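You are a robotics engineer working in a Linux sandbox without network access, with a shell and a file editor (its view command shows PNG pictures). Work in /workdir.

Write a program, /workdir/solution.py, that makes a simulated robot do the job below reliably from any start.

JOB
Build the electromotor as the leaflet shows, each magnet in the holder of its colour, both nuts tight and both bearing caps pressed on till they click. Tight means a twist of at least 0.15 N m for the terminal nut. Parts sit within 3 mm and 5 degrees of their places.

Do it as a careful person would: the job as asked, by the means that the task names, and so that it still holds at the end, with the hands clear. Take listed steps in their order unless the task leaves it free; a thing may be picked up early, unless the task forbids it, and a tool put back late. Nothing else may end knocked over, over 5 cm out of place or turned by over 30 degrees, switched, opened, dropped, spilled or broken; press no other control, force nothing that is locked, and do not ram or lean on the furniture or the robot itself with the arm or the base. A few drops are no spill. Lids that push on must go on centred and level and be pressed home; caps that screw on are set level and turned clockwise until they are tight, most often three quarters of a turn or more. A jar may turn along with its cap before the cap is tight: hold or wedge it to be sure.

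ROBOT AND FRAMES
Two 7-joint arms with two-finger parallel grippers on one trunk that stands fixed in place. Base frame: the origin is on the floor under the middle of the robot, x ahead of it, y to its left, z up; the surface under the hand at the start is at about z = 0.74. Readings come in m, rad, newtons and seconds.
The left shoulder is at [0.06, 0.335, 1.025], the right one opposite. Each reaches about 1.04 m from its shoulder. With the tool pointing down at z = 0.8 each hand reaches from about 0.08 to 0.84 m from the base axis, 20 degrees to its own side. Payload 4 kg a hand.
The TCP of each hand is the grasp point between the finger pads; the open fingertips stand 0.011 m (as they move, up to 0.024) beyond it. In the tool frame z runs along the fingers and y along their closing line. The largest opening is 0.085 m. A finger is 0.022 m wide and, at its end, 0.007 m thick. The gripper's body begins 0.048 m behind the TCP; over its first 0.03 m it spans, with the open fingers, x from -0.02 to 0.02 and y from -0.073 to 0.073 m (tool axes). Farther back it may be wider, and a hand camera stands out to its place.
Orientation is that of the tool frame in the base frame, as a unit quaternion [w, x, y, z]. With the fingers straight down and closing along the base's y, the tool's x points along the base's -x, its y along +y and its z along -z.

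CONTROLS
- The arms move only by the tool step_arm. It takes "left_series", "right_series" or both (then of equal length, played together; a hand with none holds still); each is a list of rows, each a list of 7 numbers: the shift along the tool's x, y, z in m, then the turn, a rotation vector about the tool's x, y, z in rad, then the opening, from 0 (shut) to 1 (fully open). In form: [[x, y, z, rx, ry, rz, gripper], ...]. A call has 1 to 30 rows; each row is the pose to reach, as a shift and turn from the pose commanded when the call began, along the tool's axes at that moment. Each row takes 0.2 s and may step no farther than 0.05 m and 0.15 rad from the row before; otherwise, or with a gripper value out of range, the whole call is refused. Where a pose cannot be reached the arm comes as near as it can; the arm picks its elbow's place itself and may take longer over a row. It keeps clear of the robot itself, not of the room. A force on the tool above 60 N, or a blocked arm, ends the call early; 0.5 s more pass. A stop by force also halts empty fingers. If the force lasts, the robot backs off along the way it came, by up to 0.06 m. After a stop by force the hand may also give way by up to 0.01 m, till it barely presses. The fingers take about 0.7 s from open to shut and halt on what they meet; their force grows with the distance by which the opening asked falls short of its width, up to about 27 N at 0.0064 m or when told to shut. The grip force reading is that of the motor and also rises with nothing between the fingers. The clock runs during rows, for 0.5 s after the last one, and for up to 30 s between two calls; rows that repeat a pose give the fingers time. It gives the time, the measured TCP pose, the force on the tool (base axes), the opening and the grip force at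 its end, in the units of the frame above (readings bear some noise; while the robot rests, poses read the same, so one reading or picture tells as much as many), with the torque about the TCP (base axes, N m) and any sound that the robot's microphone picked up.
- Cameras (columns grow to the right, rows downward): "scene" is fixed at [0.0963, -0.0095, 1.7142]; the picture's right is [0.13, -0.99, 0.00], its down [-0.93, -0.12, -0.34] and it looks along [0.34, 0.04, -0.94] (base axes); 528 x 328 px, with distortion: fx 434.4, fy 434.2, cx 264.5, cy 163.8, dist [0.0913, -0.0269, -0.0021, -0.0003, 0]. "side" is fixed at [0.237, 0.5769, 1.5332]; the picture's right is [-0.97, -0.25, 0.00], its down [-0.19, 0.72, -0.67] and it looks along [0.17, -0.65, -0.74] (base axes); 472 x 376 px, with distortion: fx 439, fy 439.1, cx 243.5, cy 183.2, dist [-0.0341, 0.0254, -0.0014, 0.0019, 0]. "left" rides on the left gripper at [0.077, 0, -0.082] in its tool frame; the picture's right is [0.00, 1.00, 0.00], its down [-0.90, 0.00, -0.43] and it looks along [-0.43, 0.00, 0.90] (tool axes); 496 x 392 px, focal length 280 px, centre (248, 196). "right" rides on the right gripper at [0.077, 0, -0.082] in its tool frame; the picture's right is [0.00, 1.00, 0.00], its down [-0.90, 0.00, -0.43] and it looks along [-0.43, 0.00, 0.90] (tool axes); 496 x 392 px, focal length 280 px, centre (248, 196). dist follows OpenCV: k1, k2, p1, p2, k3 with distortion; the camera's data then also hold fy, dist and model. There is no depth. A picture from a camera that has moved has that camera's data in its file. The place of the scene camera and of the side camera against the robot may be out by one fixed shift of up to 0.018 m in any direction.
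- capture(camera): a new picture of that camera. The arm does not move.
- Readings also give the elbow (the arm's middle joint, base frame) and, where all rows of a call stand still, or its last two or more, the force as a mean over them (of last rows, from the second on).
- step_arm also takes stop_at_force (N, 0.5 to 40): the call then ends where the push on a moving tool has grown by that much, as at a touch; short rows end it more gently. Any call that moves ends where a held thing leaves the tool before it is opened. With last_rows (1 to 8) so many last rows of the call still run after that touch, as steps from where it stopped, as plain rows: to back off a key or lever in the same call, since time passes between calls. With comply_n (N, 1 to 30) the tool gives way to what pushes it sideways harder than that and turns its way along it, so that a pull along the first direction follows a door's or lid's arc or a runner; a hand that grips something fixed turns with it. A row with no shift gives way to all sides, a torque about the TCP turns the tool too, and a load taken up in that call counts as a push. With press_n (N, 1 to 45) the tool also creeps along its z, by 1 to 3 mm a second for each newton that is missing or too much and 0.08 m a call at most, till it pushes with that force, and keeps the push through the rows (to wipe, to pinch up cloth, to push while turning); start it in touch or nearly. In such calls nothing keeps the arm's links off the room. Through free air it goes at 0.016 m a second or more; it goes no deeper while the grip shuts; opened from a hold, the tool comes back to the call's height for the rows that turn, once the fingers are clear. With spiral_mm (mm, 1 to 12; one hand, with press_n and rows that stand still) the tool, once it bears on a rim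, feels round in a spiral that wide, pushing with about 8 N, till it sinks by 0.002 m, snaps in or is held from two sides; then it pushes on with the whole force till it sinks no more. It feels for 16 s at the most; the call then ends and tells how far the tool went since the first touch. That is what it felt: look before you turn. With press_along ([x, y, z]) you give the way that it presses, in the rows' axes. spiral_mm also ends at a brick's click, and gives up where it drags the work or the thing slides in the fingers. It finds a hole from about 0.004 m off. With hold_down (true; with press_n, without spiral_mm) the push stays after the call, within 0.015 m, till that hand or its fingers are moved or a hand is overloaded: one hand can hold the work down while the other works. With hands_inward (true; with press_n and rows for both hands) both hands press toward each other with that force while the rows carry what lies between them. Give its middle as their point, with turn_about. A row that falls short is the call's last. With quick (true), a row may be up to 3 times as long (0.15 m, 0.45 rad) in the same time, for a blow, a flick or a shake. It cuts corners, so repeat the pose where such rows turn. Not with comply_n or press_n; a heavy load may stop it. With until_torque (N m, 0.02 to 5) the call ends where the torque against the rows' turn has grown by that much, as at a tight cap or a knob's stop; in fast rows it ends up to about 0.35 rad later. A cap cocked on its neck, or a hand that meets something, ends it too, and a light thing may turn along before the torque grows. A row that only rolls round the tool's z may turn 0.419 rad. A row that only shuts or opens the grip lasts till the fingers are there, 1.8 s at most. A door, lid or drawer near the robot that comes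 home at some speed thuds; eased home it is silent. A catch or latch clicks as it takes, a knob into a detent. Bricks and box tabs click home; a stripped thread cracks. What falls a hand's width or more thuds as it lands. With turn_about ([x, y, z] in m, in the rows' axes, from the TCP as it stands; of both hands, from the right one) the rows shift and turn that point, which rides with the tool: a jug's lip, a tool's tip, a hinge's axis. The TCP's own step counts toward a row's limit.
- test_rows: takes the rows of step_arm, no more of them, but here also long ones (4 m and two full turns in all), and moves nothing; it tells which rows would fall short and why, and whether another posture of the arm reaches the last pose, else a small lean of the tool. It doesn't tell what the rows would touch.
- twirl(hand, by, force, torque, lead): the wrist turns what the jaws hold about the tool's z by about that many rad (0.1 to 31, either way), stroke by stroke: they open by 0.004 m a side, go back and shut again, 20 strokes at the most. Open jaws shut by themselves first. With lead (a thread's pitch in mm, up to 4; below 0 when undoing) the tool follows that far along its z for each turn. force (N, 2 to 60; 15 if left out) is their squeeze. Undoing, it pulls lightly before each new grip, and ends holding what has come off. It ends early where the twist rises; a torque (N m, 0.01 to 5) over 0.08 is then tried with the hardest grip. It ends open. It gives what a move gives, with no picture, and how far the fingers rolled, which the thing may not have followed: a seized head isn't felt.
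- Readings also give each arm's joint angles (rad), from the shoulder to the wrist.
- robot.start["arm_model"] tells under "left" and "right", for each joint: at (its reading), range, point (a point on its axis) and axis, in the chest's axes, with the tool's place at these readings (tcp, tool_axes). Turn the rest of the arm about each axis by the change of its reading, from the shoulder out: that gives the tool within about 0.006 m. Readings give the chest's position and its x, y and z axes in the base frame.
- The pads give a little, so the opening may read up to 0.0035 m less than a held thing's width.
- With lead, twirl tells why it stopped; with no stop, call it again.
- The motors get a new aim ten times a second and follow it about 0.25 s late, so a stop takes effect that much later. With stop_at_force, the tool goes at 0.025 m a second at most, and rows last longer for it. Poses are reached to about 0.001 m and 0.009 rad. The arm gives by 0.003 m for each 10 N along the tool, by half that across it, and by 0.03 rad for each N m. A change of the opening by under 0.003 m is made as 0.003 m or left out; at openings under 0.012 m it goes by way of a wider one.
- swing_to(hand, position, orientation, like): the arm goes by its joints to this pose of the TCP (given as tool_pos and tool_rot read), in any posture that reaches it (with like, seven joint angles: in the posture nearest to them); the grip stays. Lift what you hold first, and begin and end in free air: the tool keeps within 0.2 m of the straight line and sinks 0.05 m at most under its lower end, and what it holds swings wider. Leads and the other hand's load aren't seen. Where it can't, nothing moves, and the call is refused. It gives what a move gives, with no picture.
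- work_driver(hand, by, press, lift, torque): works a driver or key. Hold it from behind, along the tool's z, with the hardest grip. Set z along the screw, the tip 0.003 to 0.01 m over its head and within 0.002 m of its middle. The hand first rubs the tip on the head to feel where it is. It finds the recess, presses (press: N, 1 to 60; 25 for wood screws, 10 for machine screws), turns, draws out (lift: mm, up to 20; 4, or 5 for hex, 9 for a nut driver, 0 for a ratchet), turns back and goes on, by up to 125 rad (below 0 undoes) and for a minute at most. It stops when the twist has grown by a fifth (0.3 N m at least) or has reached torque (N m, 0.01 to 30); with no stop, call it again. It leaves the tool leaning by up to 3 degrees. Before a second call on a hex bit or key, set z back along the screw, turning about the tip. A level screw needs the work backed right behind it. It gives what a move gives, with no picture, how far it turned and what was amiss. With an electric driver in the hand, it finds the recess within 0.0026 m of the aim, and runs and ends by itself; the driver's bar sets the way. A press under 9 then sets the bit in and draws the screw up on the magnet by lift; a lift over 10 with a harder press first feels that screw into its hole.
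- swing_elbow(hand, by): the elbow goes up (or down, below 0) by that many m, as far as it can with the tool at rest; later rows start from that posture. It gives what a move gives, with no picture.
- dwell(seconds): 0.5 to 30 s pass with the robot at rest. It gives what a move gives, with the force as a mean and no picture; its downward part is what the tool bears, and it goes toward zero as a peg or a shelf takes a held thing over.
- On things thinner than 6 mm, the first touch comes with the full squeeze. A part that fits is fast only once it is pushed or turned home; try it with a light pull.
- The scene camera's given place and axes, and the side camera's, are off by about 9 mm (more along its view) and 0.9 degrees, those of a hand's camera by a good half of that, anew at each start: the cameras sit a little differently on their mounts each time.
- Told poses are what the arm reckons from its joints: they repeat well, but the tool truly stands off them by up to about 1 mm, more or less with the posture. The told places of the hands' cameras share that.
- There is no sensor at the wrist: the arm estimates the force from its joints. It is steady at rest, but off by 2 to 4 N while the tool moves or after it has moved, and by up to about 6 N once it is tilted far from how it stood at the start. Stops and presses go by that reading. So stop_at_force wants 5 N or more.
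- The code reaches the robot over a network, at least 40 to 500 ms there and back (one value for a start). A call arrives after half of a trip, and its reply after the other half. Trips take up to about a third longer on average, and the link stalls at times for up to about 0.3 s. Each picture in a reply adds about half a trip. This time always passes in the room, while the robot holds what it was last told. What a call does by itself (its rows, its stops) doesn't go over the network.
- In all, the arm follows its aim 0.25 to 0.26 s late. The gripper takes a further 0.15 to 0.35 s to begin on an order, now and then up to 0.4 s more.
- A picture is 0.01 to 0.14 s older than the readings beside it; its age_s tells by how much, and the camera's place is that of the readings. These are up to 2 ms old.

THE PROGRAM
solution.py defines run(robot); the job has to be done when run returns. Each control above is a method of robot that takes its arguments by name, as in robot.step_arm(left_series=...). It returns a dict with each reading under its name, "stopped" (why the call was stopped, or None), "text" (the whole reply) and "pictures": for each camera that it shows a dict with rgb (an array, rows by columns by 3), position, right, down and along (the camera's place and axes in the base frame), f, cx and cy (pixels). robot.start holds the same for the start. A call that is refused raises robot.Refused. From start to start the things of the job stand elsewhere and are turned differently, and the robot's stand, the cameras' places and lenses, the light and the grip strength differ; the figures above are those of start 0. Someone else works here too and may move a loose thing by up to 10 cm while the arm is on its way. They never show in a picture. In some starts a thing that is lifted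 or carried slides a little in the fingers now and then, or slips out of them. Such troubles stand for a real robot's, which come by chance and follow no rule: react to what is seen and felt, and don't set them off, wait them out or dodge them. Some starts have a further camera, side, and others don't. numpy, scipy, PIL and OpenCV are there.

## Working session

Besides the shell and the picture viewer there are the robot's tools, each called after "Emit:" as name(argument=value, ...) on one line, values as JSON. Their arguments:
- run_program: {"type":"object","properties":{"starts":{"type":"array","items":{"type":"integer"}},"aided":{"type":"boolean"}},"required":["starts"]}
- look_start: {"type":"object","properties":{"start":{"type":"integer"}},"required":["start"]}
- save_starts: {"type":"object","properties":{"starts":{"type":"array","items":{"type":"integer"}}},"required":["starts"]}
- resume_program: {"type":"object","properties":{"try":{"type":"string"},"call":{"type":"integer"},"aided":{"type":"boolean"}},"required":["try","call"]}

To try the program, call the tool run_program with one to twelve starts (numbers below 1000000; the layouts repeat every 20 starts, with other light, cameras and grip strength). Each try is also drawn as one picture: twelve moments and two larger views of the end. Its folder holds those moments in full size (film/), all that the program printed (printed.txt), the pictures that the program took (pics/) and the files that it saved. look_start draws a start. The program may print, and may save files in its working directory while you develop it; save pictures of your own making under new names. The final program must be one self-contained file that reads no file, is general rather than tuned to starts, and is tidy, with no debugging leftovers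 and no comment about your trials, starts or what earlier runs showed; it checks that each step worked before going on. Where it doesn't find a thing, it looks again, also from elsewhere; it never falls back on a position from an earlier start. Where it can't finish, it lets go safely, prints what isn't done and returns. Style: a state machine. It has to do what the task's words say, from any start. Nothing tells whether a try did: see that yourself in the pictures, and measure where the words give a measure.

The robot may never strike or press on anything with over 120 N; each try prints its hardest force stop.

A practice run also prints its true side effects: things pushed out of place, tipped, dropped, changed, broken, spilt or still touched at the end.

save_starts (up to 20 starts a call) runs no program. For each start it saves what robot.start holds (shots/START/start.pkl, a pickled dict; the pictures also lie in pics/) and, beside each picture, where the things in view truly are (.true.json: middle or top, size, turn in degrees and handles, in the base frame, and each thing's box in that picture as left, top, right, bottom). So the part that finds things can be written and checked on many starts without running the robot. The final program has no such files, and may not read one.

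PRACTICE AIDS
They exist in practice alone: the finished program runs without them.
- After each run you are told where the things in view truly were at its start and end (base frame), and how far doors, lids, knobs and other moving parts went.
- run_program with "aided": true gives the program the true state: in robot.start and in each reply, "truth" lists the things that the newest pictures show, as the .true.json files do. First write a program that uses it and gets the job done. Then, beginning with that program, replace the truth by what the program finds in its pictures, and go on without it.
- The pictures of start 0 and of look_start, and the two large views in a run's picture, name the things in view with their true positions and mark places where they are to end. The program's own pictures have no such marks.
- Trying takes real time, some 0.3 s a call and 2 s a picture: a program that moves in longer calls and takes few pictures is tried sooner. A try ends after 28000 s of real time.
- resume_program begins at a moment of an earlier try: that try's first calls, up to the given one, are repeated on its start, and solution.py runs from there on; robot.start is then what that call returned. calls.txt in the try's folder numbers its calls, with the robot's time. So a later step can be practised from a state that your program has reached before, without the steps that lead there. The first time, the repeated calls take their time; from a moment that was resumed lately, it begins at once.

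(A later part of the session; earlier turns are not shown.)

```bash
cd /workdir && ls && cat build.sh && wc -l p*.py devrun.py
```

```text
an.py
ba0.py
build.sh
c1.py
colours.pkl
crop.py
dev.py
devlog.py
devrun.py
dump.py
e1.py
e2.py
e3.py
e4.py
e5.py
e6.py
e7.py
e8.py
e_common.py
ed.py
g1.pkl
g1.py
g2.py
g3.py
g4.py
g5.py
g6.py
g7.py
g8.py
lg.sh
lib.py
lib0.py
mkres.py
mont.py
mount0.pkl
mounts.pkl
p1_core.py
p1_core.v2.bak
p2_kit.py
p2_kit.v2.bak
p3_hand.py
p3_hand.v2.bak
p4_see.py
p4_see.v2.bak
p4_turn.py
p5_job.py
p5_job.v1.bak
p5_job.v2.bak
p5_job.v3.bak
pics
runs
shots
solution.py
start0
sv.py
sv2.py
t1.py
t10.py
t11.py
t12.py
t13.py
t14.py
t15.py
t16.py
t17.py
t18.py
t19.py
t2.py
t20.py
t21.py
t22.py
t3.py
t4.py
t5.py
t6.py
t7.py
t8.py
t9.py
v
x1.py
x2.py
x3.py
z.py
cat p1_core.py p2_kit.py p3_hand.py p4_*.py p5_*.py 2>/dev/null > lib.py
cat lib.py "$@" > solution.py
  343 p1_core.py
  129 p2_kit.py
  190 p3_hand.py
  369 p4_see.py
   49 p4_turn.py
  571 p5_job.py
  136 devrun.py
 1787 total
```

```bash
cd /workdir && cat p1_core.py p2_kit.py
```

```text
import functools
import itertools
import math

import cv2
import numpy as np
from scipy.ndimage import binary_fill_holes, map_coordinates
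from scipy.spatial.transform import Rotation

MM = 0.001
DEG = math.pi / 180


# ---------------------------------------------------------------- poses (4 x 4 matrices)

def pose(x=0.0, y=0.0, z=0.0, rx=0.0, ry=0.0, rz=0.0):
    """Pose from a shift and a rotation vector."""
    T = np.eye(4)
    T[:3, :3] = cv2.Rodrigues(np.array([rx, ry, rz], float))[0]
    T[:3, 3] = x, y, z
    return T


def at(x=0.0, y=0.0, z=0.0, yaw=0.0):
    """Upright pose from millimetres and degrees."""
    return pose(x * MM, y * MM, z * MM, rz=yaw * DEG)


def inv(T):
    U = np.eye(4)
    U[:3, :3] = T[:3, :3].T
    U[:3, 3] = -T[:3, :3].T @ T[:3, 3]
    return U


def carry(T, points):
    return np.asarray(points) @ T[:3, :3].T + T[:3, 3]


def unpack(T):
    """Shift and rotation vector of a pose."""
    return np.r_[T[:3, 3], Rotation.from_matrix(T[:3, :3]).as_rotvec()]


def apart(a, b):
    """The distance between two points, in mm."""
    return np.linalg.norm(a - b) / MM


def first(entry):
    return entry[0]


def yaw_of(T):
    return math.atan2(T[1, 0], T[0, 0])


def tilt_of(T):
    return math.acos(np.clip(T[2, 2], -1, 1))


def righting(direction, pivot):
    """The least turn about a point that makes a direction point up."""
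    axis = np.cross(direction, [0, 0, 1])
    turn = axis * math.acos(np.clip(direction[2], -1, 1)) / max(np.linalg.norm(axis), 1e-9)
    return pose(*pivot, *turn) @ pose(*-pivot)


def straight(T):
    return righting(T[:3, 2], T[:3, 3]) @ T


def wrap(angle, period=2 * math.pi):
    return (angle + period / 2) % period - period / 2


# ---------------------------------------------------------------- shapes (given in mm)

def rect(length, width, z, x=0.0, y=0.0, cut=0.0):
    """Level rectangle, anticlockwise, its corners cut off by `cut`."""
    a, b = length / 2, width / 2
    ring = [(a, b), (-a, b), (-a, -b), (a, -b)]
    if cut:
        ring = [(a, b - cut), (a - cut, b), (cut - a, b), (-a, b - cut),
                (-a, cut - b), (cut - a, -b), (a - cut, -b), (a, cut - b)]
    return np.array([(x + u, y + v, z) for u, v in ring])


def circle(diameter, z, x=0.0, y=0.0, corners=20):
    t = np.arange(corners) * 2 * math.pi / corners
    return np.c_[x + diameter / 2 * np.cos(t), y + diameter / 2 * np.sin(t), np.full(corners, z)]


def box(length, width, z0, z1, x=0.0, y=0.0, bevel=0.0):
    """A convex body is a stack of rings with the same number of corners."""
    if not bevel:
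        return np.array([rect(length, width, z0, x, y), rect(length, width, z1, x, y)])
    small = length - 2 * bevel, width - 2 * bevel
    return np.array([rect(*small, z0, x, y, 0.05), rect(length, width, z0 + bevel, x, y, bevel),
                     rect(length, width, z1 - bevel, x, y, bevel), rect(*small, z1, x, y, 0.05)])


def rod(diameter, z0, z1, x=0.0, y=0.0, corners=20):
    return np.array([circle(diameter, z0, x, y, corners), circle(diameter, z1, x, y, corners)])


def along_y(body):
    """Lays an upright body down: its z becomes y."""
    return body[..., [1, 2, 0]]


def along_edges(edges, spacing):
    """Evenly spaced points on edges, and the number of the edge that each lies on."""
    span = edges[:, 1] - edges[:, 0]
    length = np.linalg.norm(span, axis=1)
    count = np.where(length < 0.5 * MM, 0, np.clip(np.round(length / (spacing * MM)), 1, 24)).astype(int)
    edge = np.repeat(np.arange(len(count)), count)
    share = np.concatenate([[]] + [(np.arange(n) + 0.5) / n for n in count if n])
    return edges[edge, 0] + share[:, None] * span[edge], edge


class Shape:
    """Convex bodies and flat marks on them, with points along all their edges.

    `screens` are bodies that take up room and hide what is behind them, but whose edges are not
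    looked for in pictures. `tints` names the shape's colours.
    """

    def __init__(self, bodies=(), marks=(), screens=(), tints="", spacing=1.5):
        self.hulls, self.corners, self.tints = [], [], set(tints.split())
        edges = [edge for body in bodies for edge in self._add(np.asarray(body) * MM)]
        solid = np.array(edges + [edge for body in screens for edge in self._add(np.asarray(body) * MM)])
        self.cloud = np.concatenate([along_edges(solid, 4)[0], *self.corners])
        self.middle = (self.cloud.min(0) + self.cloud.max(0)) / 2
        self.radius = np.linalg.norm(self.cloud - self.middle, axis=1).max()
        for ring in marks:
            normal = np.cross(ring[1] - ring[0], ring[2] - ring[1])
            normal = normal / np.linalg.norm(normal)
            edges += [(a * MM, b * MM, normal, 1.01 * normal) for a, b in zip(ring, np.roll(ring, -1, 0))]
        self.edges = np.array(edges, float).reshape(-1, 4, 3)
        self.points, self.edge = along_edges(self.edges, spacing)
        span = self.edges[self.edge, 1] - self.edges[self.edge, 0]
        self.tangents = span / np.linalg.norm(span, axis=1, keepdims=True)
        self.faces = self.edges[self.edge, 2:]
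        agree = (self.faces[:, 0] * self.faces[:, 1]).sum(1)
        self.crease = (agree < 0.4) | (agree > 1.005)

    def _add(self, rings):
        middle = rings.reshape(-1, 3).mean(0)
        following = np.roll(rings, -1, 1)
        sides = np.cross(following[1:] - rings[:-1], rings[1:] - following[:-1])
        ends = np.cross(rings[[0, -1]], following[[0, -1]]).sum(1)[:, None].repeat(rings.shape[1], 1)
        normals = np.concatenate([ends[:1], sides, ends[1:]])
        anchors = np.concatenate([rings[:1], rings])
        normals /= np.linalg.norm(normals, axis=2, keepdims=True)
        normals *= np.sign(((anchors - middle) * normals).sum(2, keepdims=True))
        planes = np.concatenate([normals, (normals * anchors).sum(2, keepdims=True)], 2).reshape(-1, 4)
        radius = np.linalg.norm(rings - middle, axis=2).max()
        self.hulls.append((np.unique(planes.round(7), axis=0), middle, radius))
        self.corners.append(rings.reshape(-1, 3))
        layers, corners = rings.shape[:2]
        edges = [(rings[i, j], following[i, j], normals[i, j], normals[i + 1, j])
                 for i in range(layers) for j in range(corners)]
        return edges + [(rings[i, j], rings[i + 1, j], normals[i + 1, j], normals[i + 1, j - 1])
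                        for i in range(layers - 1) for j in range(corners)]

    def meets(self, eye, points, margin):
        """What share of the way from the eye to each point is free of the bodies, grown by `margin`."""
        rays = points - eye
        unit = rays / np.linalg.norm(rays, axis=1, keepdims=True)
        free = np.ones(len(points))
        for planes, middle, radius in self.hulls:
            near = np.flatnonzero(np.linalg.norm(np.cross(unit, middle - eye), axis=1) < radius + 2 * abs(margin))
            rate = rays[near] @ planes[:, :3].T
            rate[np.abs(rate) < 1e-12] = 1e-12
            t = (planes[:, 3] + margin - planes[:, :3] @ eye) / rate
            enter, leave = np.where(rate < 0, t, 0).max(1, initial=0), np.where(rate > 0, t, 1).min(1, initial=1)
            free[near] = np.minimum(free[near], np.where(enter < leave, enter, 1))
        return free

    def hides(self, eye, points, margin):
        return self.meets(eye, points, margin) < 1

    def outline(self, eye):
        """Indices of the points that lie on an edge that shows from the eye."""
        front = ((eye - self.points)[:, None] * self.faces).sum(2) > 0
        index = np.flatnonzero((front[:, 0] != front[:, 1]) | (front.all(1) & self.crease))
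        return index[~self.hides(eye, self.points[index], -0.02 * MM)]

    def distance(self, points, limit):
        """About how far the nearest point lies outside the bodies, up to `limit`."""
        for planes, middle, radius in self.hulls:
            near = points[np.linalg.norm(points - middle, axis=1) < radius + limit]
            limit = min(limit, (near @ planes[:, :3].T - planes[:, 3]).max(1).min(initial=limit))
        return limit


def heights(things):
    """The heights of all corners of shapes at their places."""
    return np.concatenate([carry(place, corners)[:, 2] for shape, place in things for corners in shape.corners])


def clearance(shape, place, others, limit=8.0):
    """The gap in mm, up to `limit`, between a shape at a place and other shapes at theirs."""
    gap = limit * MM
    for other, other_place in others:
        between = inv(other_place) @ place
        if np.linalg.norm(carry(between, shape.middle) - other.middle) < shape.radius + other.radius + gap:
            gap = other.distance(carry(between, shape.cloud), gap)
            gap = shape.distance(carry(inv(between), other.cloud), gap)
    return gap / MM


# ---------------------------------------------------------------- fitting shapes to pictures

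class Picture:
    """A pinhole picture that can be searched for edges."""

    def __init__(self, data):
        self.rgb = np.ascontiguousarray(data["rgb"])
        self.f, self.centre = data["f"], np.array([data["cx"], data["cy"]]) - 0.5
        self.smooth = cv2.GaussianBlur(self.rgb.astype(np.float32), (0, 0), 0.6)
        self.size = np.array(self.rgb.shape[1::-1])
        self.told = np.eye(4)
        axes = np.c_[data["right"], data["down"], data["along"]]
        self.told[:3, :3] = Rotation.from_matrix(axes).as_matrix()
        self.told[:3, 3] = data["position"]

    def project(self, points):
        """Pixels of points that are given in the camera's frame."""
        return self.centre + self.f * points[..., :2] / np.maximum(points[..., 2:], 1e-3)

    def inside(self, pixels, border=3):
        return ((pixels >= border) & (pixels < self.size - border)).all(-1)

    def colours(self, pixels):
        where = np.moveaxis(pixels[..., ::-1], -1, 0)
        return np.stack([map_coordinates(self.smooth[..., c], where, order=1, mode="nearest")
                         for c in range(3)], -1)

    def slopes(self):
        """The change of each colour at each pixel, to the right and downward."""
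        return np.stack(np.gradient(self.smooth, axis=(1, 0)), -1)

    def contrast(self, pixels, normals, reach):
        """Offsets along the normals, and the colour change per pixel at each of them."""
        offsets = np.arange(-math.ceil(2 * reach) - 2, math.ceil(2 * reach) + 3) / 2
        line = pixels[:, None] + offsets[None, :, None] * normals[:, None]
        beside = (normals[:, ::-1] * [1, -1])[:, None]
        profile = sum(self.colours(line + side * beside) for side in (-1, 0, 1)) / 3
        return offsets[1:-1], np.linalg.norm(profile[:, 2:] - profile[:, :-2], axis=2)

    def edges_near(self, pixels, normals, reach):
        """Offset along each normal to the likeliest edge, and that edge's strength (0 for none)."""
        offsets, change = self.contrast(pixels, normals, reach)
        before, here, after = change[:, :-2], change[:, 1:-1], change[:, 2:]
        peaks = np.where((here >= before) & (here > after) & (here > 5), here, 0)
        best = np.argmax(np.sqrt(peaks) * np.exp(-(offsets[1:-1] / reach) ** 2), 1)
        pick = np.arange(len(best)), best
        bend = np.minimum(before[pick] - 2 * here[pick] + after[pick], -1e-6)
        fine = np.clip(0.25 * (before[pick] - after[pick]) / bend, -0.25, 0.25)
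        return offsets[1:-1][best] + fine, peaks[pick]


class Sight:
    """The edges of one shape as they should show in one picture.

    `seen` is the shape's pose in the camera's frame; `others` lists shapes that may be in the
    way, with their poses in that frame.
    """

    def __init__(self, picture, shape, seen, others=()):
        self.picture = picture
        index = shape.outline(inv(seen)[:3, 3])
        self.whole = len(index)
        points = carry(seen, shape.points[index])
        keep = picture.inside(picture.project(points)) & (points[:, 2] > 0.02)
        for other, other_seen in others:
            back = inv(other_seen)
            keep &= ~other.hides(back[:3, 3], carry(back, points), 0.5 * MM)
        self.index, points = index[keep], points[keep]
        self.points = shape.points[self.index]
        self.pixels = picture.project(points)
        ahead = picture.project(points + 0.1 * MM * shape.tangents[self.index] @ seen[:3, :3].T) - self.pixels
        self.normals = ahead[:, ::-1] * [1, -1] / np.maximum(np.linalg.norm(ahead, axis=1, keepdims=True), 1e-9)
        self.offsets = self.weights = np.zeros(len(points))

    def match(self, reach):
        """Pairs each point with an edge of the picture."""
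        self.offsets, strength = self.picture.edges_near(self.pixels, self.normals, reach)
        self.weights = np.minimum(strength / 25, 1)
        return self

    def slide(self, reach):
        """Pairs the points with the picture by the one shift that puts most of them on edges."""
        steps = np.arange(-reach, reach + 0.5)
        shifts = np.stack(np.meshgrid(steps, steps), -1).reshape(-1, 2)
        offsets, change = self.picture.contrast(self.pixels, self.normals, 1.5 * reach)
        column = np.rint(2 * (shifts @ self.normals.T - offsets[0])).astype(int)
        worth = np.sqrt(np.minimum(change, 60))[np.arange(len(self.pixels)), column].sum(1)
        self.offsets = self.normals @ shifts[np.argmax(worth)]
        self.weights = np.ones(len(self.pixels))
        return self

    def misfit(self, seen):
        moved = self.picture.project(carry(seen, self.points)) - self.pixels
        return (moved * self.normals).sum(1) - self.offsets

    def support(self):
        """Share of the points that lie on an edge of the picture."""
        if len(self.pixels) < 12:
            return 0.0
        self.match(2)
        return float(np.mean((self.weights > 0.25) & (np.abs(self.offsets) < 1)))


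def fit(scene, spread, reaches=(4, 3, 2, 1.5), slide=0):
    """Finds the numbers that lay a scene's edges on those of its pictures.

    `scene(numbers)` lists the arguments of a Sight for each shape and picture. The numbers start
    at zero, and `spread` tells how far each is expected to stray from there.
    """
    spread = np.asarray(spread, float)
    free = np.flatnonzero(spread)
    numbers = np.zeros(len(spread))
    for reach in ([0] if slide else []) + list(reaches):
        sights = [Sight(*term) for term in scene(numbers)]
        sights = [s.match(reach) if reach else s.slide(slide) for s in sights]
        weights = np.concatenate([s.weights for s in sights])

        def misfit(values):
            return np.concatenate([s.misfit(term[2]) for s, term in zip(sights, scene(values))])

        error = misfit(numbers)
        slope = np.stack([(misfit(numbers + 1e-5 * np.eye(len(spread))[k]) - error) / 1e-5 * spread[k]
                          for k in free], 1)
        step = np.zeros(len(free))
        for _ in range(5):
            trust = weights / (1 + ((error + slope @ step) / (reach / 3 or 5)) ** 2)
            step = -np.linalg.solve(slope.T @ (slope * trust[:, None]) + np.eye(len(free)),
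                                    slope.T @ (error * trust) + numbers[free] / spread[free])
        numbers[free] += step * spread[free]
    return numbers


# ---------------------------------------------------------------- the kit (mm; z from a thing's foot)

PLATE_SIZE, PLATE_TOP = (129.0, 168.9), 16.0
BOARD_SIZE, BOARD_MIDDLE, BOARD_THICKNESS = (290.0, 600.0), (5.0, -10.0), 25.0
LEAFLET_X = 160.0
SOCKETS_Y = (55.0, -58.0)
STUD_X, PIN_X, BRUSH_Y = 44.0, 22.0, -38.0
HOLDER_X, HOLDER_Y = 26.0, 10.0


def base_shape():
    bodies, marks = [box(*PLATE_SIZE, 1, PLATE_TOP)], []
    screens = [box(67, 35, PLATE_TOP, 18.3, 0, HOLDER_Y)]
    for side in (1, -1):
        for y in SOCKETS_Y:
            bodies.append(box(8.8, 12.1, PLATE_TOP, 17.4, side * 19.6, y))
            marks.append(circle(5.1, 18.7, side * 20, y, 12))
        bodies += [box(15.8, 35.6, 30.1, 42.2, side * HOLDER_X, HOLDER_Y),
                   rod(6, PLATE_TOP, 38, side * STUD_X, BRUSH_Y, 12),
                   rod(3.4, PLATE_TOP, 24, side * PIN_X, BRUSH_Y, 12)]
        screens.append(box(15, 35, PLATE_TOP, 30.1, side * HOLDER_X, HOLDER_Y))
    return Shape(bodies + [box(30.4, 18.4, PLATE_TOP, 30, 0, y) for y in SOCKETS_Y], marks, screens, spacing=2.0)


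def fittings():
    """What is fixed on the base and the board, sorted by colour."""
    iron = [box(67, 35, PLATE_TOP, 30, 0, HOLDER_Y)]
    for y in SOCKETS_Y:
        iron += [box(30.4, 18.4, PLATE_TOP, 30, 0, y), box(48, 12, PLATE_TOP, 19, 0, y)]
    iron += [rod(3.4, PLATE_TOP, 24, x, BRUSH_Y, 8) for x in (-PIN_X, PIN_X)]
    return [Shape(screens=iron, tints="black white"),
            Shape(screens=[rod(6, PLATE_TOP, 38, x, BRUSH_Y, 8) for x in (-STUD_X, STUD_X)], tints="gold"),
            Shape(screens=[box(15.8, 35.6, 30, 42.2, -HOLDER_X, HOLDER_Y)], tints="red"),
            Shape(screens=[box(15.8, 35.6, 30, 42.2, HOLDER_X, HOLDER_Y)], tints="blue"),
            Shape(screens=[box(18, 115, -5, 0, -128.2, 220.5)], tints="black white wood gold")]


def post_shape():
    def prong(side):
        levels = [(35.9, 2.2, 0), (43.7, 2.2, 0), (47.2, 4.2, 0), (48, 4.7, 0.8)]
        return np.array([rect(12 - cut - inner, 12 - 2 * cut, z, side * (12 - cut + inner) / 2)
                         for z, inner, cut in levels])
    trunk = np.array([rect(21.4, 9.4, 0), rect(24, 12, 1.6), rect(24, 12, 36)])
    return Shape([trunk, prong(1), prong(-1)], tints="white")


def brush_shape():
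    holes = (7.5, -13.6), (5.5, 8.5)
    marks = [rect(13.6, 8.4, 12.3, -2.05), rect(9.3, 8.4, 12.3, 17.05),
             *(circle(width, 12, x, 0, 14) for width, x in holes), *(circle(width, 0, x, 0, 14)[::-1] for width, x in holes)]
    return Shape([box(44.1, 15.8, 0, 12, -0.45), box(1, 8, 12, 45, 22.3)], marks, [box(4, 8, 45, 50, 21)], "black gold")


def armature_shape():
    bodies = [rod(37.8, -5, 25, corners=24), rod(3.6, -71.6, 65.2, corners=12), rod(13.8, -46.6, -30.5),
              rod(17.8, 65.2, 71.8), rod(8.3, -50.4, -48.2, corners=12), rod(8.3, 45.3, 47.5, corners=12)]
    return Shape([along_y(body) for body in bodies], (), [along_y(rod(30, -12, 32))], "white black gold red wood")


def nut_shape():
    marks = circle(6.5, 14.1, corners=14), circle(6.5, 0, corners=14)[::-1]
    return Shape([rod(23.35, 4.4, 14.1, corners=32), rod(14, 0, 4.5)], marks, tints="red")


def cap_shape():
    return Shape([box(29.2, 17, 0, 12, bevel=0.6), rod(4.4, 12, 14, corners=12)], [rect(24.6, 12.6, 0)[::-1]], tints="gold")


def magnet_shape(colour):
    return Shape([box(10, 30, 0, 40, bevel=0.8)], [rect(8.2, 28.2, 40), rect(8.2, 28.2, 0)[::-1]], tints=colour)


def resting(shape, turned):
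    """The pose of a turned shape on a level top, its middle over the origin."""
    return pose(*-carry(turned, shape.middle)[:2], -heights([(shape, turned)]).min()) @ turned


class Kind:
    """A sort of part.

    `rests` lists how it is likely to lie, upright first, and `sides` how it can be put down. `twin`
    is the least turn in degrees that leaves the upright part as it was. `holds` lists grips from
    above: the fingertips' place on the part and the width between them. `lead` is the height over
    its seat at which it first meets something, and `push` the force in newtons that seats it.
    `stand` is what it is laid out on.
    """

    def __init__(self, name, shape, rests, twin, holds, lead, push, stand=None):
        self.name, self.shape = name, shape
        self.rests = [resting(shape, pose(rx=rx * DEG, ry=ry * DEG)) for rx, ry in [(0, 0), *rests]]
        turned = [at(), pose(rx=math.pi), *(pose(rx=math.pi / 2) @ at(yaw=yaw) for yaw in range(0, 360, min(twin, 90)))]
        self.sides = [resting(shape, T) for T in turned]
        self.twin, self.holds, self.lead, self.push, self.stand = twin, holds, lead, push, stand


BASE, FITTINGS = base_shape(), fittings()
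PLATE = Shape(screens=[box(*PLATE_SIZE, 0, PLATE_TOP), *(box(30, 30, 0, 10, x, y) for x in (-60, 60) for y in (-80, 80))])
BOARD = Shape(screens=[box(*BOARD_SIZE, -BOARD_THICKNESS, 0, *BOARD_MIDDLE)])
PLATE_FACE = Shape(screens=[box(*PLATE_SIZE, PLATE_TOP - 0.1, PLATE_TOP)])
BOARD_FACE = Shape(screens=[box(*BOARD_SIZE, -0.1, 0, *BOARD_MIDDLE)])
TABLE = Shape(screens=[box(800, 1400, -60, -BOARD_THICKNESS)])
LEAFLET = Shape(screens=[np.array([rect(200, 1000, -BOARD_THICKNESS, LEAFLET_X + 100), rect(10, 1000, 245, LEAFLET_X + 100)])])

POST = Kind("bearing post", post_shape(), [(90, 0), (0, 90)], 180,
            [(at(0, 0, 22), 12), (at(0, 0, 22, 90), 24)], 14, 12)
BRUSH = Kind("brush holder", brush_shape(), [(90, 0), (-90, 0), (0, 90), (0, 221)], 360,
             [(at(-6, 0, 3), 16)], 22, 10)
NUT = Kind("terminal nut", nut_shape(), [(90, 0), (180, 0)], 30, [(at(0, 0, 7), 23.4)], 10, 5,
           Shape(screens=[rod(4, 0, 10)]))
ARMATURE = Kind("armature", armature_shape(), [], 360, [(at(0, 10, -6, 90), 38)], 18, 12,
                Shape(screens=[box(20, 8, -22, 4, 0, y) for y in (-58, 55)], tints="wood gold white"))
CAP = Kind("bearing cap", cap_shape(), [(90, 0), (0, 90), (180, 0)], 180, [(at(0, 0, 3, 90), 29), (at(0, 0, 6), 17)], 5, 10)
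RED_MAGNET, BLUE_MAGNET = (
    Kind(colour + " magnet", magnet_shape(colour), [(90, 0), (0, 90)], 180,
         [(at(x, 0, 23), 30) for x in (-6, 6)], 12, 10, Shape(screens=[box(17, 37, 0, 6)], tints="wood gold white"))
    for colour in ("red", "blue"))
ARMATURE.rests = [at(z=22)]
LETTER = np.array([(5, y, z) for y in range(-4, 5) for z in range(22, 32)]) * MM
KINDS = POST, BRUSH, NUT, ARMATURE, CAP, RED_MAGNET, BLUE_MAGNET

# The leaflet's steps in their order: a part and its seat on the base.
STEPS = [*((POST, at(0, y, PLATE_TOP)) for y in SOCKETS_Y[::-1]),
         (BRUSH, at(-30.45, BRUSH_Y, PLATE_TOP)), (BRUSH, at(30.45, BRUSH_Y, PLATE_TOP, 180)),
         *((NUT, at(x, BRUSH_Y, 28)) for x in (-STUD_X, STUD_X)),
         (ARMATURE, at(0, 0, 54)),
         *((CAP, at(0, y, 60)) for y in SOCKETS_Y[::-1]),
         (RED_MAGNET, at(-HOLDER_X, HOLDER_Y, 30)), (BLUE_MAGNET, at(HOLDER_X, HOLDER_Y, 30))]
```

```bash
cd /workdir && cat p3_hand.py p4_turn.py devrun.py
```

```text
# ---------------------------------------------------------------- the hands
# A hand's frame lies at its TCP, with z up along the wrist, y along the closing line and x away
# from the camera.

FLIP = np.diag([-1.0, 1, -1, 1])
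CAMERA = pose(-0.077, 0, 0.082, ry=-25.5 * DEG) @ np.array([[0, 1, 0, 0], [1, 0, 0, 0], [0, 0, -1, 0], [0, 0, 0, 1.0]])
FULL_OPENING = 85.0
WRIST_RANGE = 175 * DEG
SHOULDER = np.array([0.06, 0.335])


def tip_depth(opening):
    """How far the fingertips stand below the TCP (mm); they swing forward as they shut."""
    return 11.2 - 43.4 + math.sqrt(57.15 ** 2 - (37.16 - (FULL_OPENING - opening) / 2) ** 2)


@functools.lru_cache(maxsize=64)
def finger_shapes(opening):
    """The two fingers; their links count as screens."""
    tip, inner = -tip_depth(opening), opening / 2
    profile = [(11, 37.8), (11, 4.5), (9.7, 1.3), (6.5, 0), (-6.5, 0), (-9.7, 1.3), (-11, 4.5), (-11, 37.8)]

    def finger(side):
        pad = np.array([[(x, side * y, tip + z) for x, z in profile] for y in (inner, inner + 6.65)])
        back = np.array([rect(15, thick, tip + z, 0, side * (inner + 6.7 + thick / 2))
                         for z, thick in ((3, 2), (10, 6.3), (38, 6.3))])
        links = np.array([rect(28, 29, tip + 37, 0, side * (inner + 15.5)), rect(40, 62 + 0.3 * inner - 6, 80, 0,
                                                                                 side * (34 + 0.15 * inner))])
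        return Shape([pad], screens=[back, links])

    return finger(1), finger(-1)


WRIST = Shape(screens=[box(40, 80, 44, 96), rod(84, 96, 350, corners=10), box(26, 40, 79, 126, 44),
                       box(44, 36, 79, 126, -81), box(50, 90, 122, 185, -58)])


def hand_at(T, opening):
    """The two fingers and the wrist, each with its place."""
    return [(shape, T) for shape in (*finger_shapes(round(float(opening), 1)), WRIST)]


def room_for(T, opening, others, limit):
    return min(clearance(*piece, others, limit) for piece in hand_at(T, opening))


class Trouble(Exception):
    """A step did not work out."""


class Hand:
    """One arm with its gripper and camera."""

    def __init__(self, robot, side, sounds):
        self.robot, self.side, self.sounds = robot, side, sounds
        self.sign = 1 if side == "left" else -1
        self.mount = CAMERA
        self.offsets = []
        self.read(robot.start)
        self.asked = min(self.opening, FULL_OPENING)

    def read(self, reply):
        w, x, y, z = reply[self.side + "_tool_rot"]
        tool = np.eye(4)
        tool[:3, :3] = Rotation.from_quat([x, y, z, w]).as_matrix()
        tool[:3, 3] = reply[self.side + "_tool_pos"]
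        self.pose = self.reading = tool @ FLIP
        self.force = np.array(reply[self.side + "_force"])
        self.opening = reply[self.side + "_opening"] / MM
        self.wrist = reply[self.side + "_joint angles"][6]
        self.reply = reply
        return self.listen(reply)

    def listen(self, reply):
        self.sounds += [line for line in reply["text"].splitlines() if line.startswith("heard")]
        return reply

    def look(self):
        """A new picture, with the camera's and the hand's poses at that moment.

        The camera's told pose is steadier than the hand's reading, but stands off it: by one
        shift that is fixed in the room and by another that rides on the hand.
        """
        picture = Picture(self.listen(self.robot.capture(camera=self.side))["pictures"][self.side])
        steady = picture.told @ inv(CAMERA)
        self.offsets.append(np.c_[np.eye(3), steady[:3, :3], self.reading[:3, 3] - steady[:3, 3]])
        rows = np.concatenate([np.eye(6, 7) / 20, *self.offsets])
        shifts = np.linalg.lstsq(rows[:, :6], rows[:, 6], rcond=None)[0]
        self.pose = picture.hand = pose(*shifts[:3]) @ steady @ pose(*shifts[3:])
        picture.camera = picture.hand @ self.mount
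        picture.fingers = hand_at(picture.hand, self.opening)[:2]
        return picture

    def bearing(self, T):
        return math.atan2(T[1, 3] - self.sign * SHOULDER[1], T[0, 3] - SHOULDER[0])

    def strain(self, T):
        """How far toward the end of its range the last joint stands in a pose, from 0 to 1."""
        return abs(wrap(math.pi + self.bearing(T) - yaw_of(straight(T)))) / WRIST_RANGE

    def rows(self, poses, openings):
        rows = [[*map(float, unpack(FLIP @ T @ FLIP)), opening / FULL_OPENING] for T, opening in zip(poses, openings)]
        return {self.side + "_series": rows}

    def play(self, poses, openings=None, **options):
        """One call of step_arm through poses that are given relative to the hand."""
        openings = openings or [self.asked] * len(poses)
        self.asked = openings[-1]
        return self.read(self.robot.step_arm(**self.rows(poses, openings), **options))

    def move(self, *goals, pace=30.0, **options):
        """One call, straight from goal to goal at `pace` mm a row."""
        rows, start = [], np.eye(4)
        for goal in goals:
            step = unpack(inv(self.pose @ start) @ goal)
            count = max(np.linalg.norm(step[:3]) / (pace * MM), np.linalg.norm(step[3:]) / 0.14)
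            count = min(max(math.ceil(count), 1), 29 // len(goals))
            rows += [start @ pose(*step * k / count) for k in range(1, count + 1)]
            start = rows[-1]
        return self.play(rows + rows[-1:], **options)

    def shift(self, x=0.0, y=0.0, z=0.0, **options):
        return self.move(at(x, y, z) @ self.pose, **options)

    def turn_to(self, goal):
        """The turn about the vertical that leads to the goal, the way round that the wrist allows."""
        turn = wrap(yaw_of(goal) - yaw_of(self.pose))
        wrist = self.wrist + self.sign * (self.bearing(goal) - self.bearing(self.pose) - turn)
        return turn - math.copysign(2 * math.pi, turn) if abs(wrist) > WRIST_RANGE + 30 * DEG else turn

    def reaches(self, goal):
        """Whether the upright hand can turn and go over the goal, lean as it does, and come down to it."""
        over = pose(z=self.pose[2, 3] - goal[2, 3]) @ goal
        midway = pose(rz=self.turn_to(straight(over)) / 2) @ self.pose
        midway[:3, 3] = (self.pose[:3, 3] + over[:3, 3]) / 2
        way = [inv(self.pose) @ T for T in (midway, straight(over), over, goal)]
        return "fall short" not in self.robot.test_rows(**self.rows(way, [self.asked] * 4))["text"]

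    def travel(self, goal, pace=30.0):
        """Through free air to the goal."""
        for _ in range(6):
            turn = self.turn_to(goal)
            way = goal[:3, 3] - self.pose[:3, 3]
            share = min(1.0, 140 * DEG / max(abs(turn), 1e-6), 25 * pace * MM / max(np.linalg.norm(way), 1e-6))
            stage = goal
            if share < 1:
                stage = pose(rz=share * turn) @ self.pose
                stage[:3, 3] = self.pose[:3, 3] + share * way
            reply = self.move(stage, pace=pace)
            if reply["stopped"]:
                raise Trouble("the " + self.side + " arm was stopped: " + str(reply["stopped"]))
            if self.near(goal, 4, 2):
                return
            if "out of reach" in reply["text"] and not self.near(stage, 4, 2):
                break
        raise Trouble("the " + self.side + " arm can't reach its goal")

    def feel_to(self, *goals):
        """Slowly to goals among things; a touch on the way is trouble."""
        if self.move(*goals, stop_at_force=9)["stopped"] or not self.near(goals[-1], 4, 2.5):
            raise Trouble("the " + self.side + " hand met something on its way")

    def near(self, goal, millimetres, degrees):
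        off = unpack(inv(self.pose) @ goal)
        return np.linalg.norm(off[:3]) < millimetres * MM and np.linalg.norm(off[3:]) < degrees * DEG

    def grip(self, opening):
        self.asked = opening
        return self.play([np.eye(4)] * 2)

    def holds_something(self):
        return self.opening > self.asked + 2.5

    def press(self, force, rows=8, **options):
        return self.play([np.eye(4)] * rows, press_n=force, **options)


def mount_from_fingers(picture):
    """The camera's pose on the hand, from where the fingers show."""
    def attempt(guess):
        def scene(v):
            return [(picture, finger, inv(guess @ pose(*v))) for finger, _ in picture.fingers]

        v = fit(scene, [0.01] * 3 + [0.005] * 3, (6, 4, 3, 2, 1.5), slide=14)
        return guess @ pose(*v), min(Sight(*term).support() for term in scene(v))

    guesses = [CAMERA @ at(x, y, z) for x in (-5, 5) for y in (-9, 0, 9) for z in (-9, 0, 9)]
    return max(map(attempt, guesses), key=lambda found: found[1])[0]


# ---------------------------------------------------------------- grips for parts that have fallen over
# A leaning hand takes the part and puts it down leaning the other way: that turns it by a quarter.

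MOST_LEAN = 56 * DEG
SLACK = 9.0


def ways_down(kind, hold, width):
    """How a part can be put down from a hold, each way with its merit; upright and low are best."""
    ways = []
    for side in kind.sides:
        T = side @ hold
        if tilt_of(T) < MOST_LEAN and abs(T[2, 1]) < 0.2 and heights(hand_at(T, width)).min() > 0.8 * MM:
            height = carry(side, kind.shape.middle)[2] / MM
            ways.append((12 * side[2, 2] - 2 * (tilt_of(T) / MOST_LEAN) ** 4 - height / 10, side))
    return sorted(ways, key=first, reverse=True)


def pinches(part):
    """Grips on a part's main body from all sides: their merit, the hand's pose on the part, and the width."""
    kind, body = part.kind, part.kind.shape.corners[0]
    middle = (body.min(0) + body.max(0)) / 2
    frames = [*(at(yaw=yaw) for yaw in range(0, 360, min(kind.twin, 90))), pose(rx=math.pi / 2), pose(rx=-math.pi / 2)]
    for frame, lean in itertools.product(frames, range(0, 360, 10)):
        turned = pose(*middle) @ frame @ pose(ry=lean * DEG)
        tilt = tilt_of(part.place @ turned)
        if tilt > MOST_LEAN:
            continue
        half = carry(inv(turned), body)[:, 1].max() / MM
        for aside, up in itertools.product((-10, 0, 10), range(-8, 20, 3)):
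            tips = turned @ at(aside, 0, up)
            x, y, z = carry(inv(tips), kind.shape.cloud).T / MM
            bite = min(z[(abs(x) < 9) & (abs(y - face) < 1.2)].max(initial=0) for face in (half, -half))
            span = y[(abs(x) < 11) & (z > 0) & (z < 38)]
            if bite > 4.5 and len(span) and np.ptp(span) < 2 * half + 5:
                width = round(np.ptp(span), 1)
                hold = tips @ at(0, (span.max() + span.min()) / 2, tip_depth(width))
                ways = ways_down(kind, hold, width)
                if ways:
                    merit = ways[0][0] + min(bite, 14) / 3 - 2 * (tilt / MOST_LEAN) ** 4 - abs(aside) / 10
                    yield merit, hold, width


def backed_off(T, distance):
    """A pose of the hand, drawn back by so many mm as steeply as the part between its pads allows."""
    way = np.array([0, 0, 1]) - T[2, 1] * T[:3, 1]
    return pose(*way / np.linalg.norm(way) * distance * MM) @ T

# ======== dev only
import pickle, sys, time, traceback
np.set_printoptions(precision=2, suppress=True, linewidth=200)
U = np.array([1e3, 1e3, 1e3, 57.3, 57.3, 57.3])
SHOTS = []; STATES = {}; LOG = open('log.txt', 'w'); _print = print
def log(*a): _print(*a, file=LOG, flush=True)
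def print(*a, **k):
    log(*a)
    if not str(a[0]).startswith(('placed', ' ')): _print(*a)
T0 = time.time()
class Guard(BaseException): pass
class Spy:
    def __init__(s, robot):
        s._r = robot; s.start = robot.start; s.Refused = robot.Refused; s.n = 0; s.last = robot.start; s.t = robot.start.get('t', 0)
    def __getattr__(s, name):
        f = getattr(s._r, name)
        def call(**kw):
            if time.time() - T0 > 1200 or s.n > 1200: raise Guard()
            r = f(**kw); s.n += 1
            if name == 'test_rows':
                log(f'   [{s.n} test]', r['text'][:110]); return r
            s.last = r; s.t = r.get('t', s.t)
            extra = [l for l in r['text'].split('\n') if not l.startswith(('t:', 'left_', 'right_', 'chest', 'left joints', 'right joints'))]
            extra = [l for l in extra if not l.startswith('stops so far')]
            if name != 'capture' and (extra or r.get('stopped')):
                log(f'   [{s.n} {name} t={s.t}]', ' | '.join(extra)[:300])
            return r
        return call
_look = Hand.look
def look(self):
    p = _look(self); r = self.reply
    SHOTS.append(dict(n=self.robot.n, side=self.side, data=self.robot.last['pictures'][self.side], reply={k: v for k, v in r.items() if k not in ('pictures', 'truth', 'arm_model')}, mount=self.mount, truth=self.robot.last.get('truth'), job=snapshot()))
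    log(f'   [{self.robot.n} shot {len(SHOTS)-1}]')
    return p
Hand.look = look
_refine = refine
def refine(pictures, shape, place, spread, others=(), reaches=(4, 3, 2, 1.5), slide=0, axes=None):
    out = _refine(pictures, shape, place, spread, others, reaches, slide, axes)
    who = sys._getframe(1).f_code.co_name
    if who == 'sits': print('placed', JOB.kind.name, unpack(inv(place) @ out[0]) * U, round(out[1], 2))
    elif who not in ('match_blob', 'find_base', 'follow', '<listcomp>', 'find', 'solve'):
        log(f'     refine {who} {"base" if shape is BASE else "part"} moved', unpack(inv(place) @ out[0]) * U, round(out[1], 2))
    return out
_find = Imprint.find
def find(self, picture, held):
    out = _find(self, picture, held)
    log('     in hand', (carry(out[0], self.middle) - carry(held, self.middle)) * 1e3, unpack(out[0] @ inv(held))[3:] / DEG, round(out[1], 2))
    return out
Imprint.find = find
_press = Hand.press
def press(self, force, rows=8, **o):
    r = _press(self, force, rows, **o)
    if JOB.held is not None and JOB.seat is not None: log(f'     press {force} {o}', unpack(inv(JOB.base @ JOB.seat) @ self.pose @ JOB.held) * U, 'F', self.force, 'open', self.opening)
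    return r
Hand.press = press
_note = Job.note_parts
def note_parts(self, picture):
    seen = _note(self, picture)
    log('     seen', '; '.join(f'{p.kind.name[-6:]} t{tilt_of(p.place)/DEG:.0f} {(carry(inv(self.base), p.middle)*1e3).round().astype(int).tolist()} {yaw_of(p.place)/DEG:.0f} s{p.score:.2f}' for p in seen))
    return seen
Job.note_parts = note_parts
_fih = Job.find_in_hand
def find_in_hand(self, picture):
    old = self.held; ok = _fih(self, picture)
    if self.held is not old: print('slid', (unpack(self.held @ inv(old)) * U).round(1))
    return ok
Job.find_in_hand = find_in_hand
_solve = solve
def solve(pictures, kind, spot, base, known):
    p = _solve(pictures, kind, spot, base, known)
    log('     solved', (carry(inv(base), p.middle) / MM).round(), 'from', (carry(inv(base), spot) / MM).round(), f'tilt {tilt_of(p.place)/DEG:.0f} s{p.score:.2f}')
    return p
_pinch = Job.plan_pinch
def plan_pinch(self):
    t = time.time(); ok = _pinch(self)
    if ok:
        T = self.part.place @ self.hold; w = ways_down(self.kind, self.hold, self.width)[0][1]
        log(f'     pinch width {self.width} tilt {tilt_of(T)/DEG:.0f} cam {T[2,0]:.2f} side {T[2,1]:.2f} put up {w[2,2]:.0f} tilt {tilt_of(w @ self.hold)/DEG:.0f} {time.time()-t:.1f}s')
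    return ok
Job.plan_pinch = plan_pinch
def enc(v):
    if isinstance(v, Kind): return ('K', KINDS.index(v))
    if isinstance(v, Shape): return ('S', [k.stand for k in KINDS].index(v))
    if isinstance(v, Part): return ('P', id(v), KINDS.index(v.kind), v.place, v.score)
    if isinstance(v, Hand): return ('H', v.side)
    if isinstance(v, list): return ('L', [enc(x) for x in v])
    if isinstance(v, tuple): return ('T', [enc(x) for x in v])
    if isinstance(v, Picture): return ('V', None)
    if isinstance(v, Imprint): return ('I', vars(v))
    return ('V', v)
def dec(e, job, memo):
    k = e[0]
    if k == 'K': return KINDS[e[1]]
    if k == 'S': return KINDS[e[1]].stand
    if k == 'P': return memo.setdefault(e[1], Part(KINDS[e[2]], *e[3:]))
    if k == 'I':
        o = Imprint.__new__(Imprint); vars(o).update(e[1]); return o
    if k == 'H': return job.hands[e[1] == 'right']
    if k == 'L': return [dec(x, job, memo) for x in e[1]]
    if k == 'T': return tuple(dec(x, job, memo) for x in e[1])
    return e[1]
def snapshot():
    return dict(job={k: enc(v) for k, v in vars(JOB).items() if k not in ('robot', 'hands', 'pictures', 'sounds') and not callable(v)},
                hands=[dict(mount=h.mount, asked=h.asked, offsets=list(h.offsets)) for h in JOB.hands])
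def restore(job, snap):
    memo = {}
    for k, e in snap['job'].items(): setattr(job, k, dec(e, job, memo))
    for h, d in zip(job.hands, snap['hands']): vars(h).update(d)
def traced(name):
    f = getattr(Job, name)
    def state(self):
        STATES[self.robot.n] = (name, snapshot())
        h = self.hand
        log(f'{name} call {self.robot.n} t={self.robot.t} {self.todo[0][0].name if self.todo else ""} {h.side}',
            '' if self.base is None else (unpack(inv(self.base) @ h.pose) * U).round(1), f'open {h.opening:.1f} wrist {h.wrist/DEG:.0f}')
        if HOOK: 
            other = HOOK(self, name)
            if other: return other
        return f(self)
    state.__name__ = name
    setattr(Job, name, state)
for _n in 'locate calibrate choose search approach grasp align insert screw tighten click release recover inspect finish examine set_down'.split():
    if hasattr(Job, _n): traced(_n)
HOOK = None; RESUME = None
def run(robot):
    global JOB
    t0 = time.time()
    try:
        JOB = Job(Spy(robot))
        if RESUME:
            name, snap = pickle.loads(RESUME); restore(JOB, snap); JOB.locate = getattr(JOB, name)
        JOB.run()
    except (Exception, Guard): print(traceback.format_exc())
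    _print('robot time', JOB.robot.t, 'real', round(time.time() - t0), 'calls', JOB.robot.n)
    pickle.dump(SHOTS, open('shots.pkl', 'wb')); pickle.dump(STATES, open('states.pkl', 'wb'))
```

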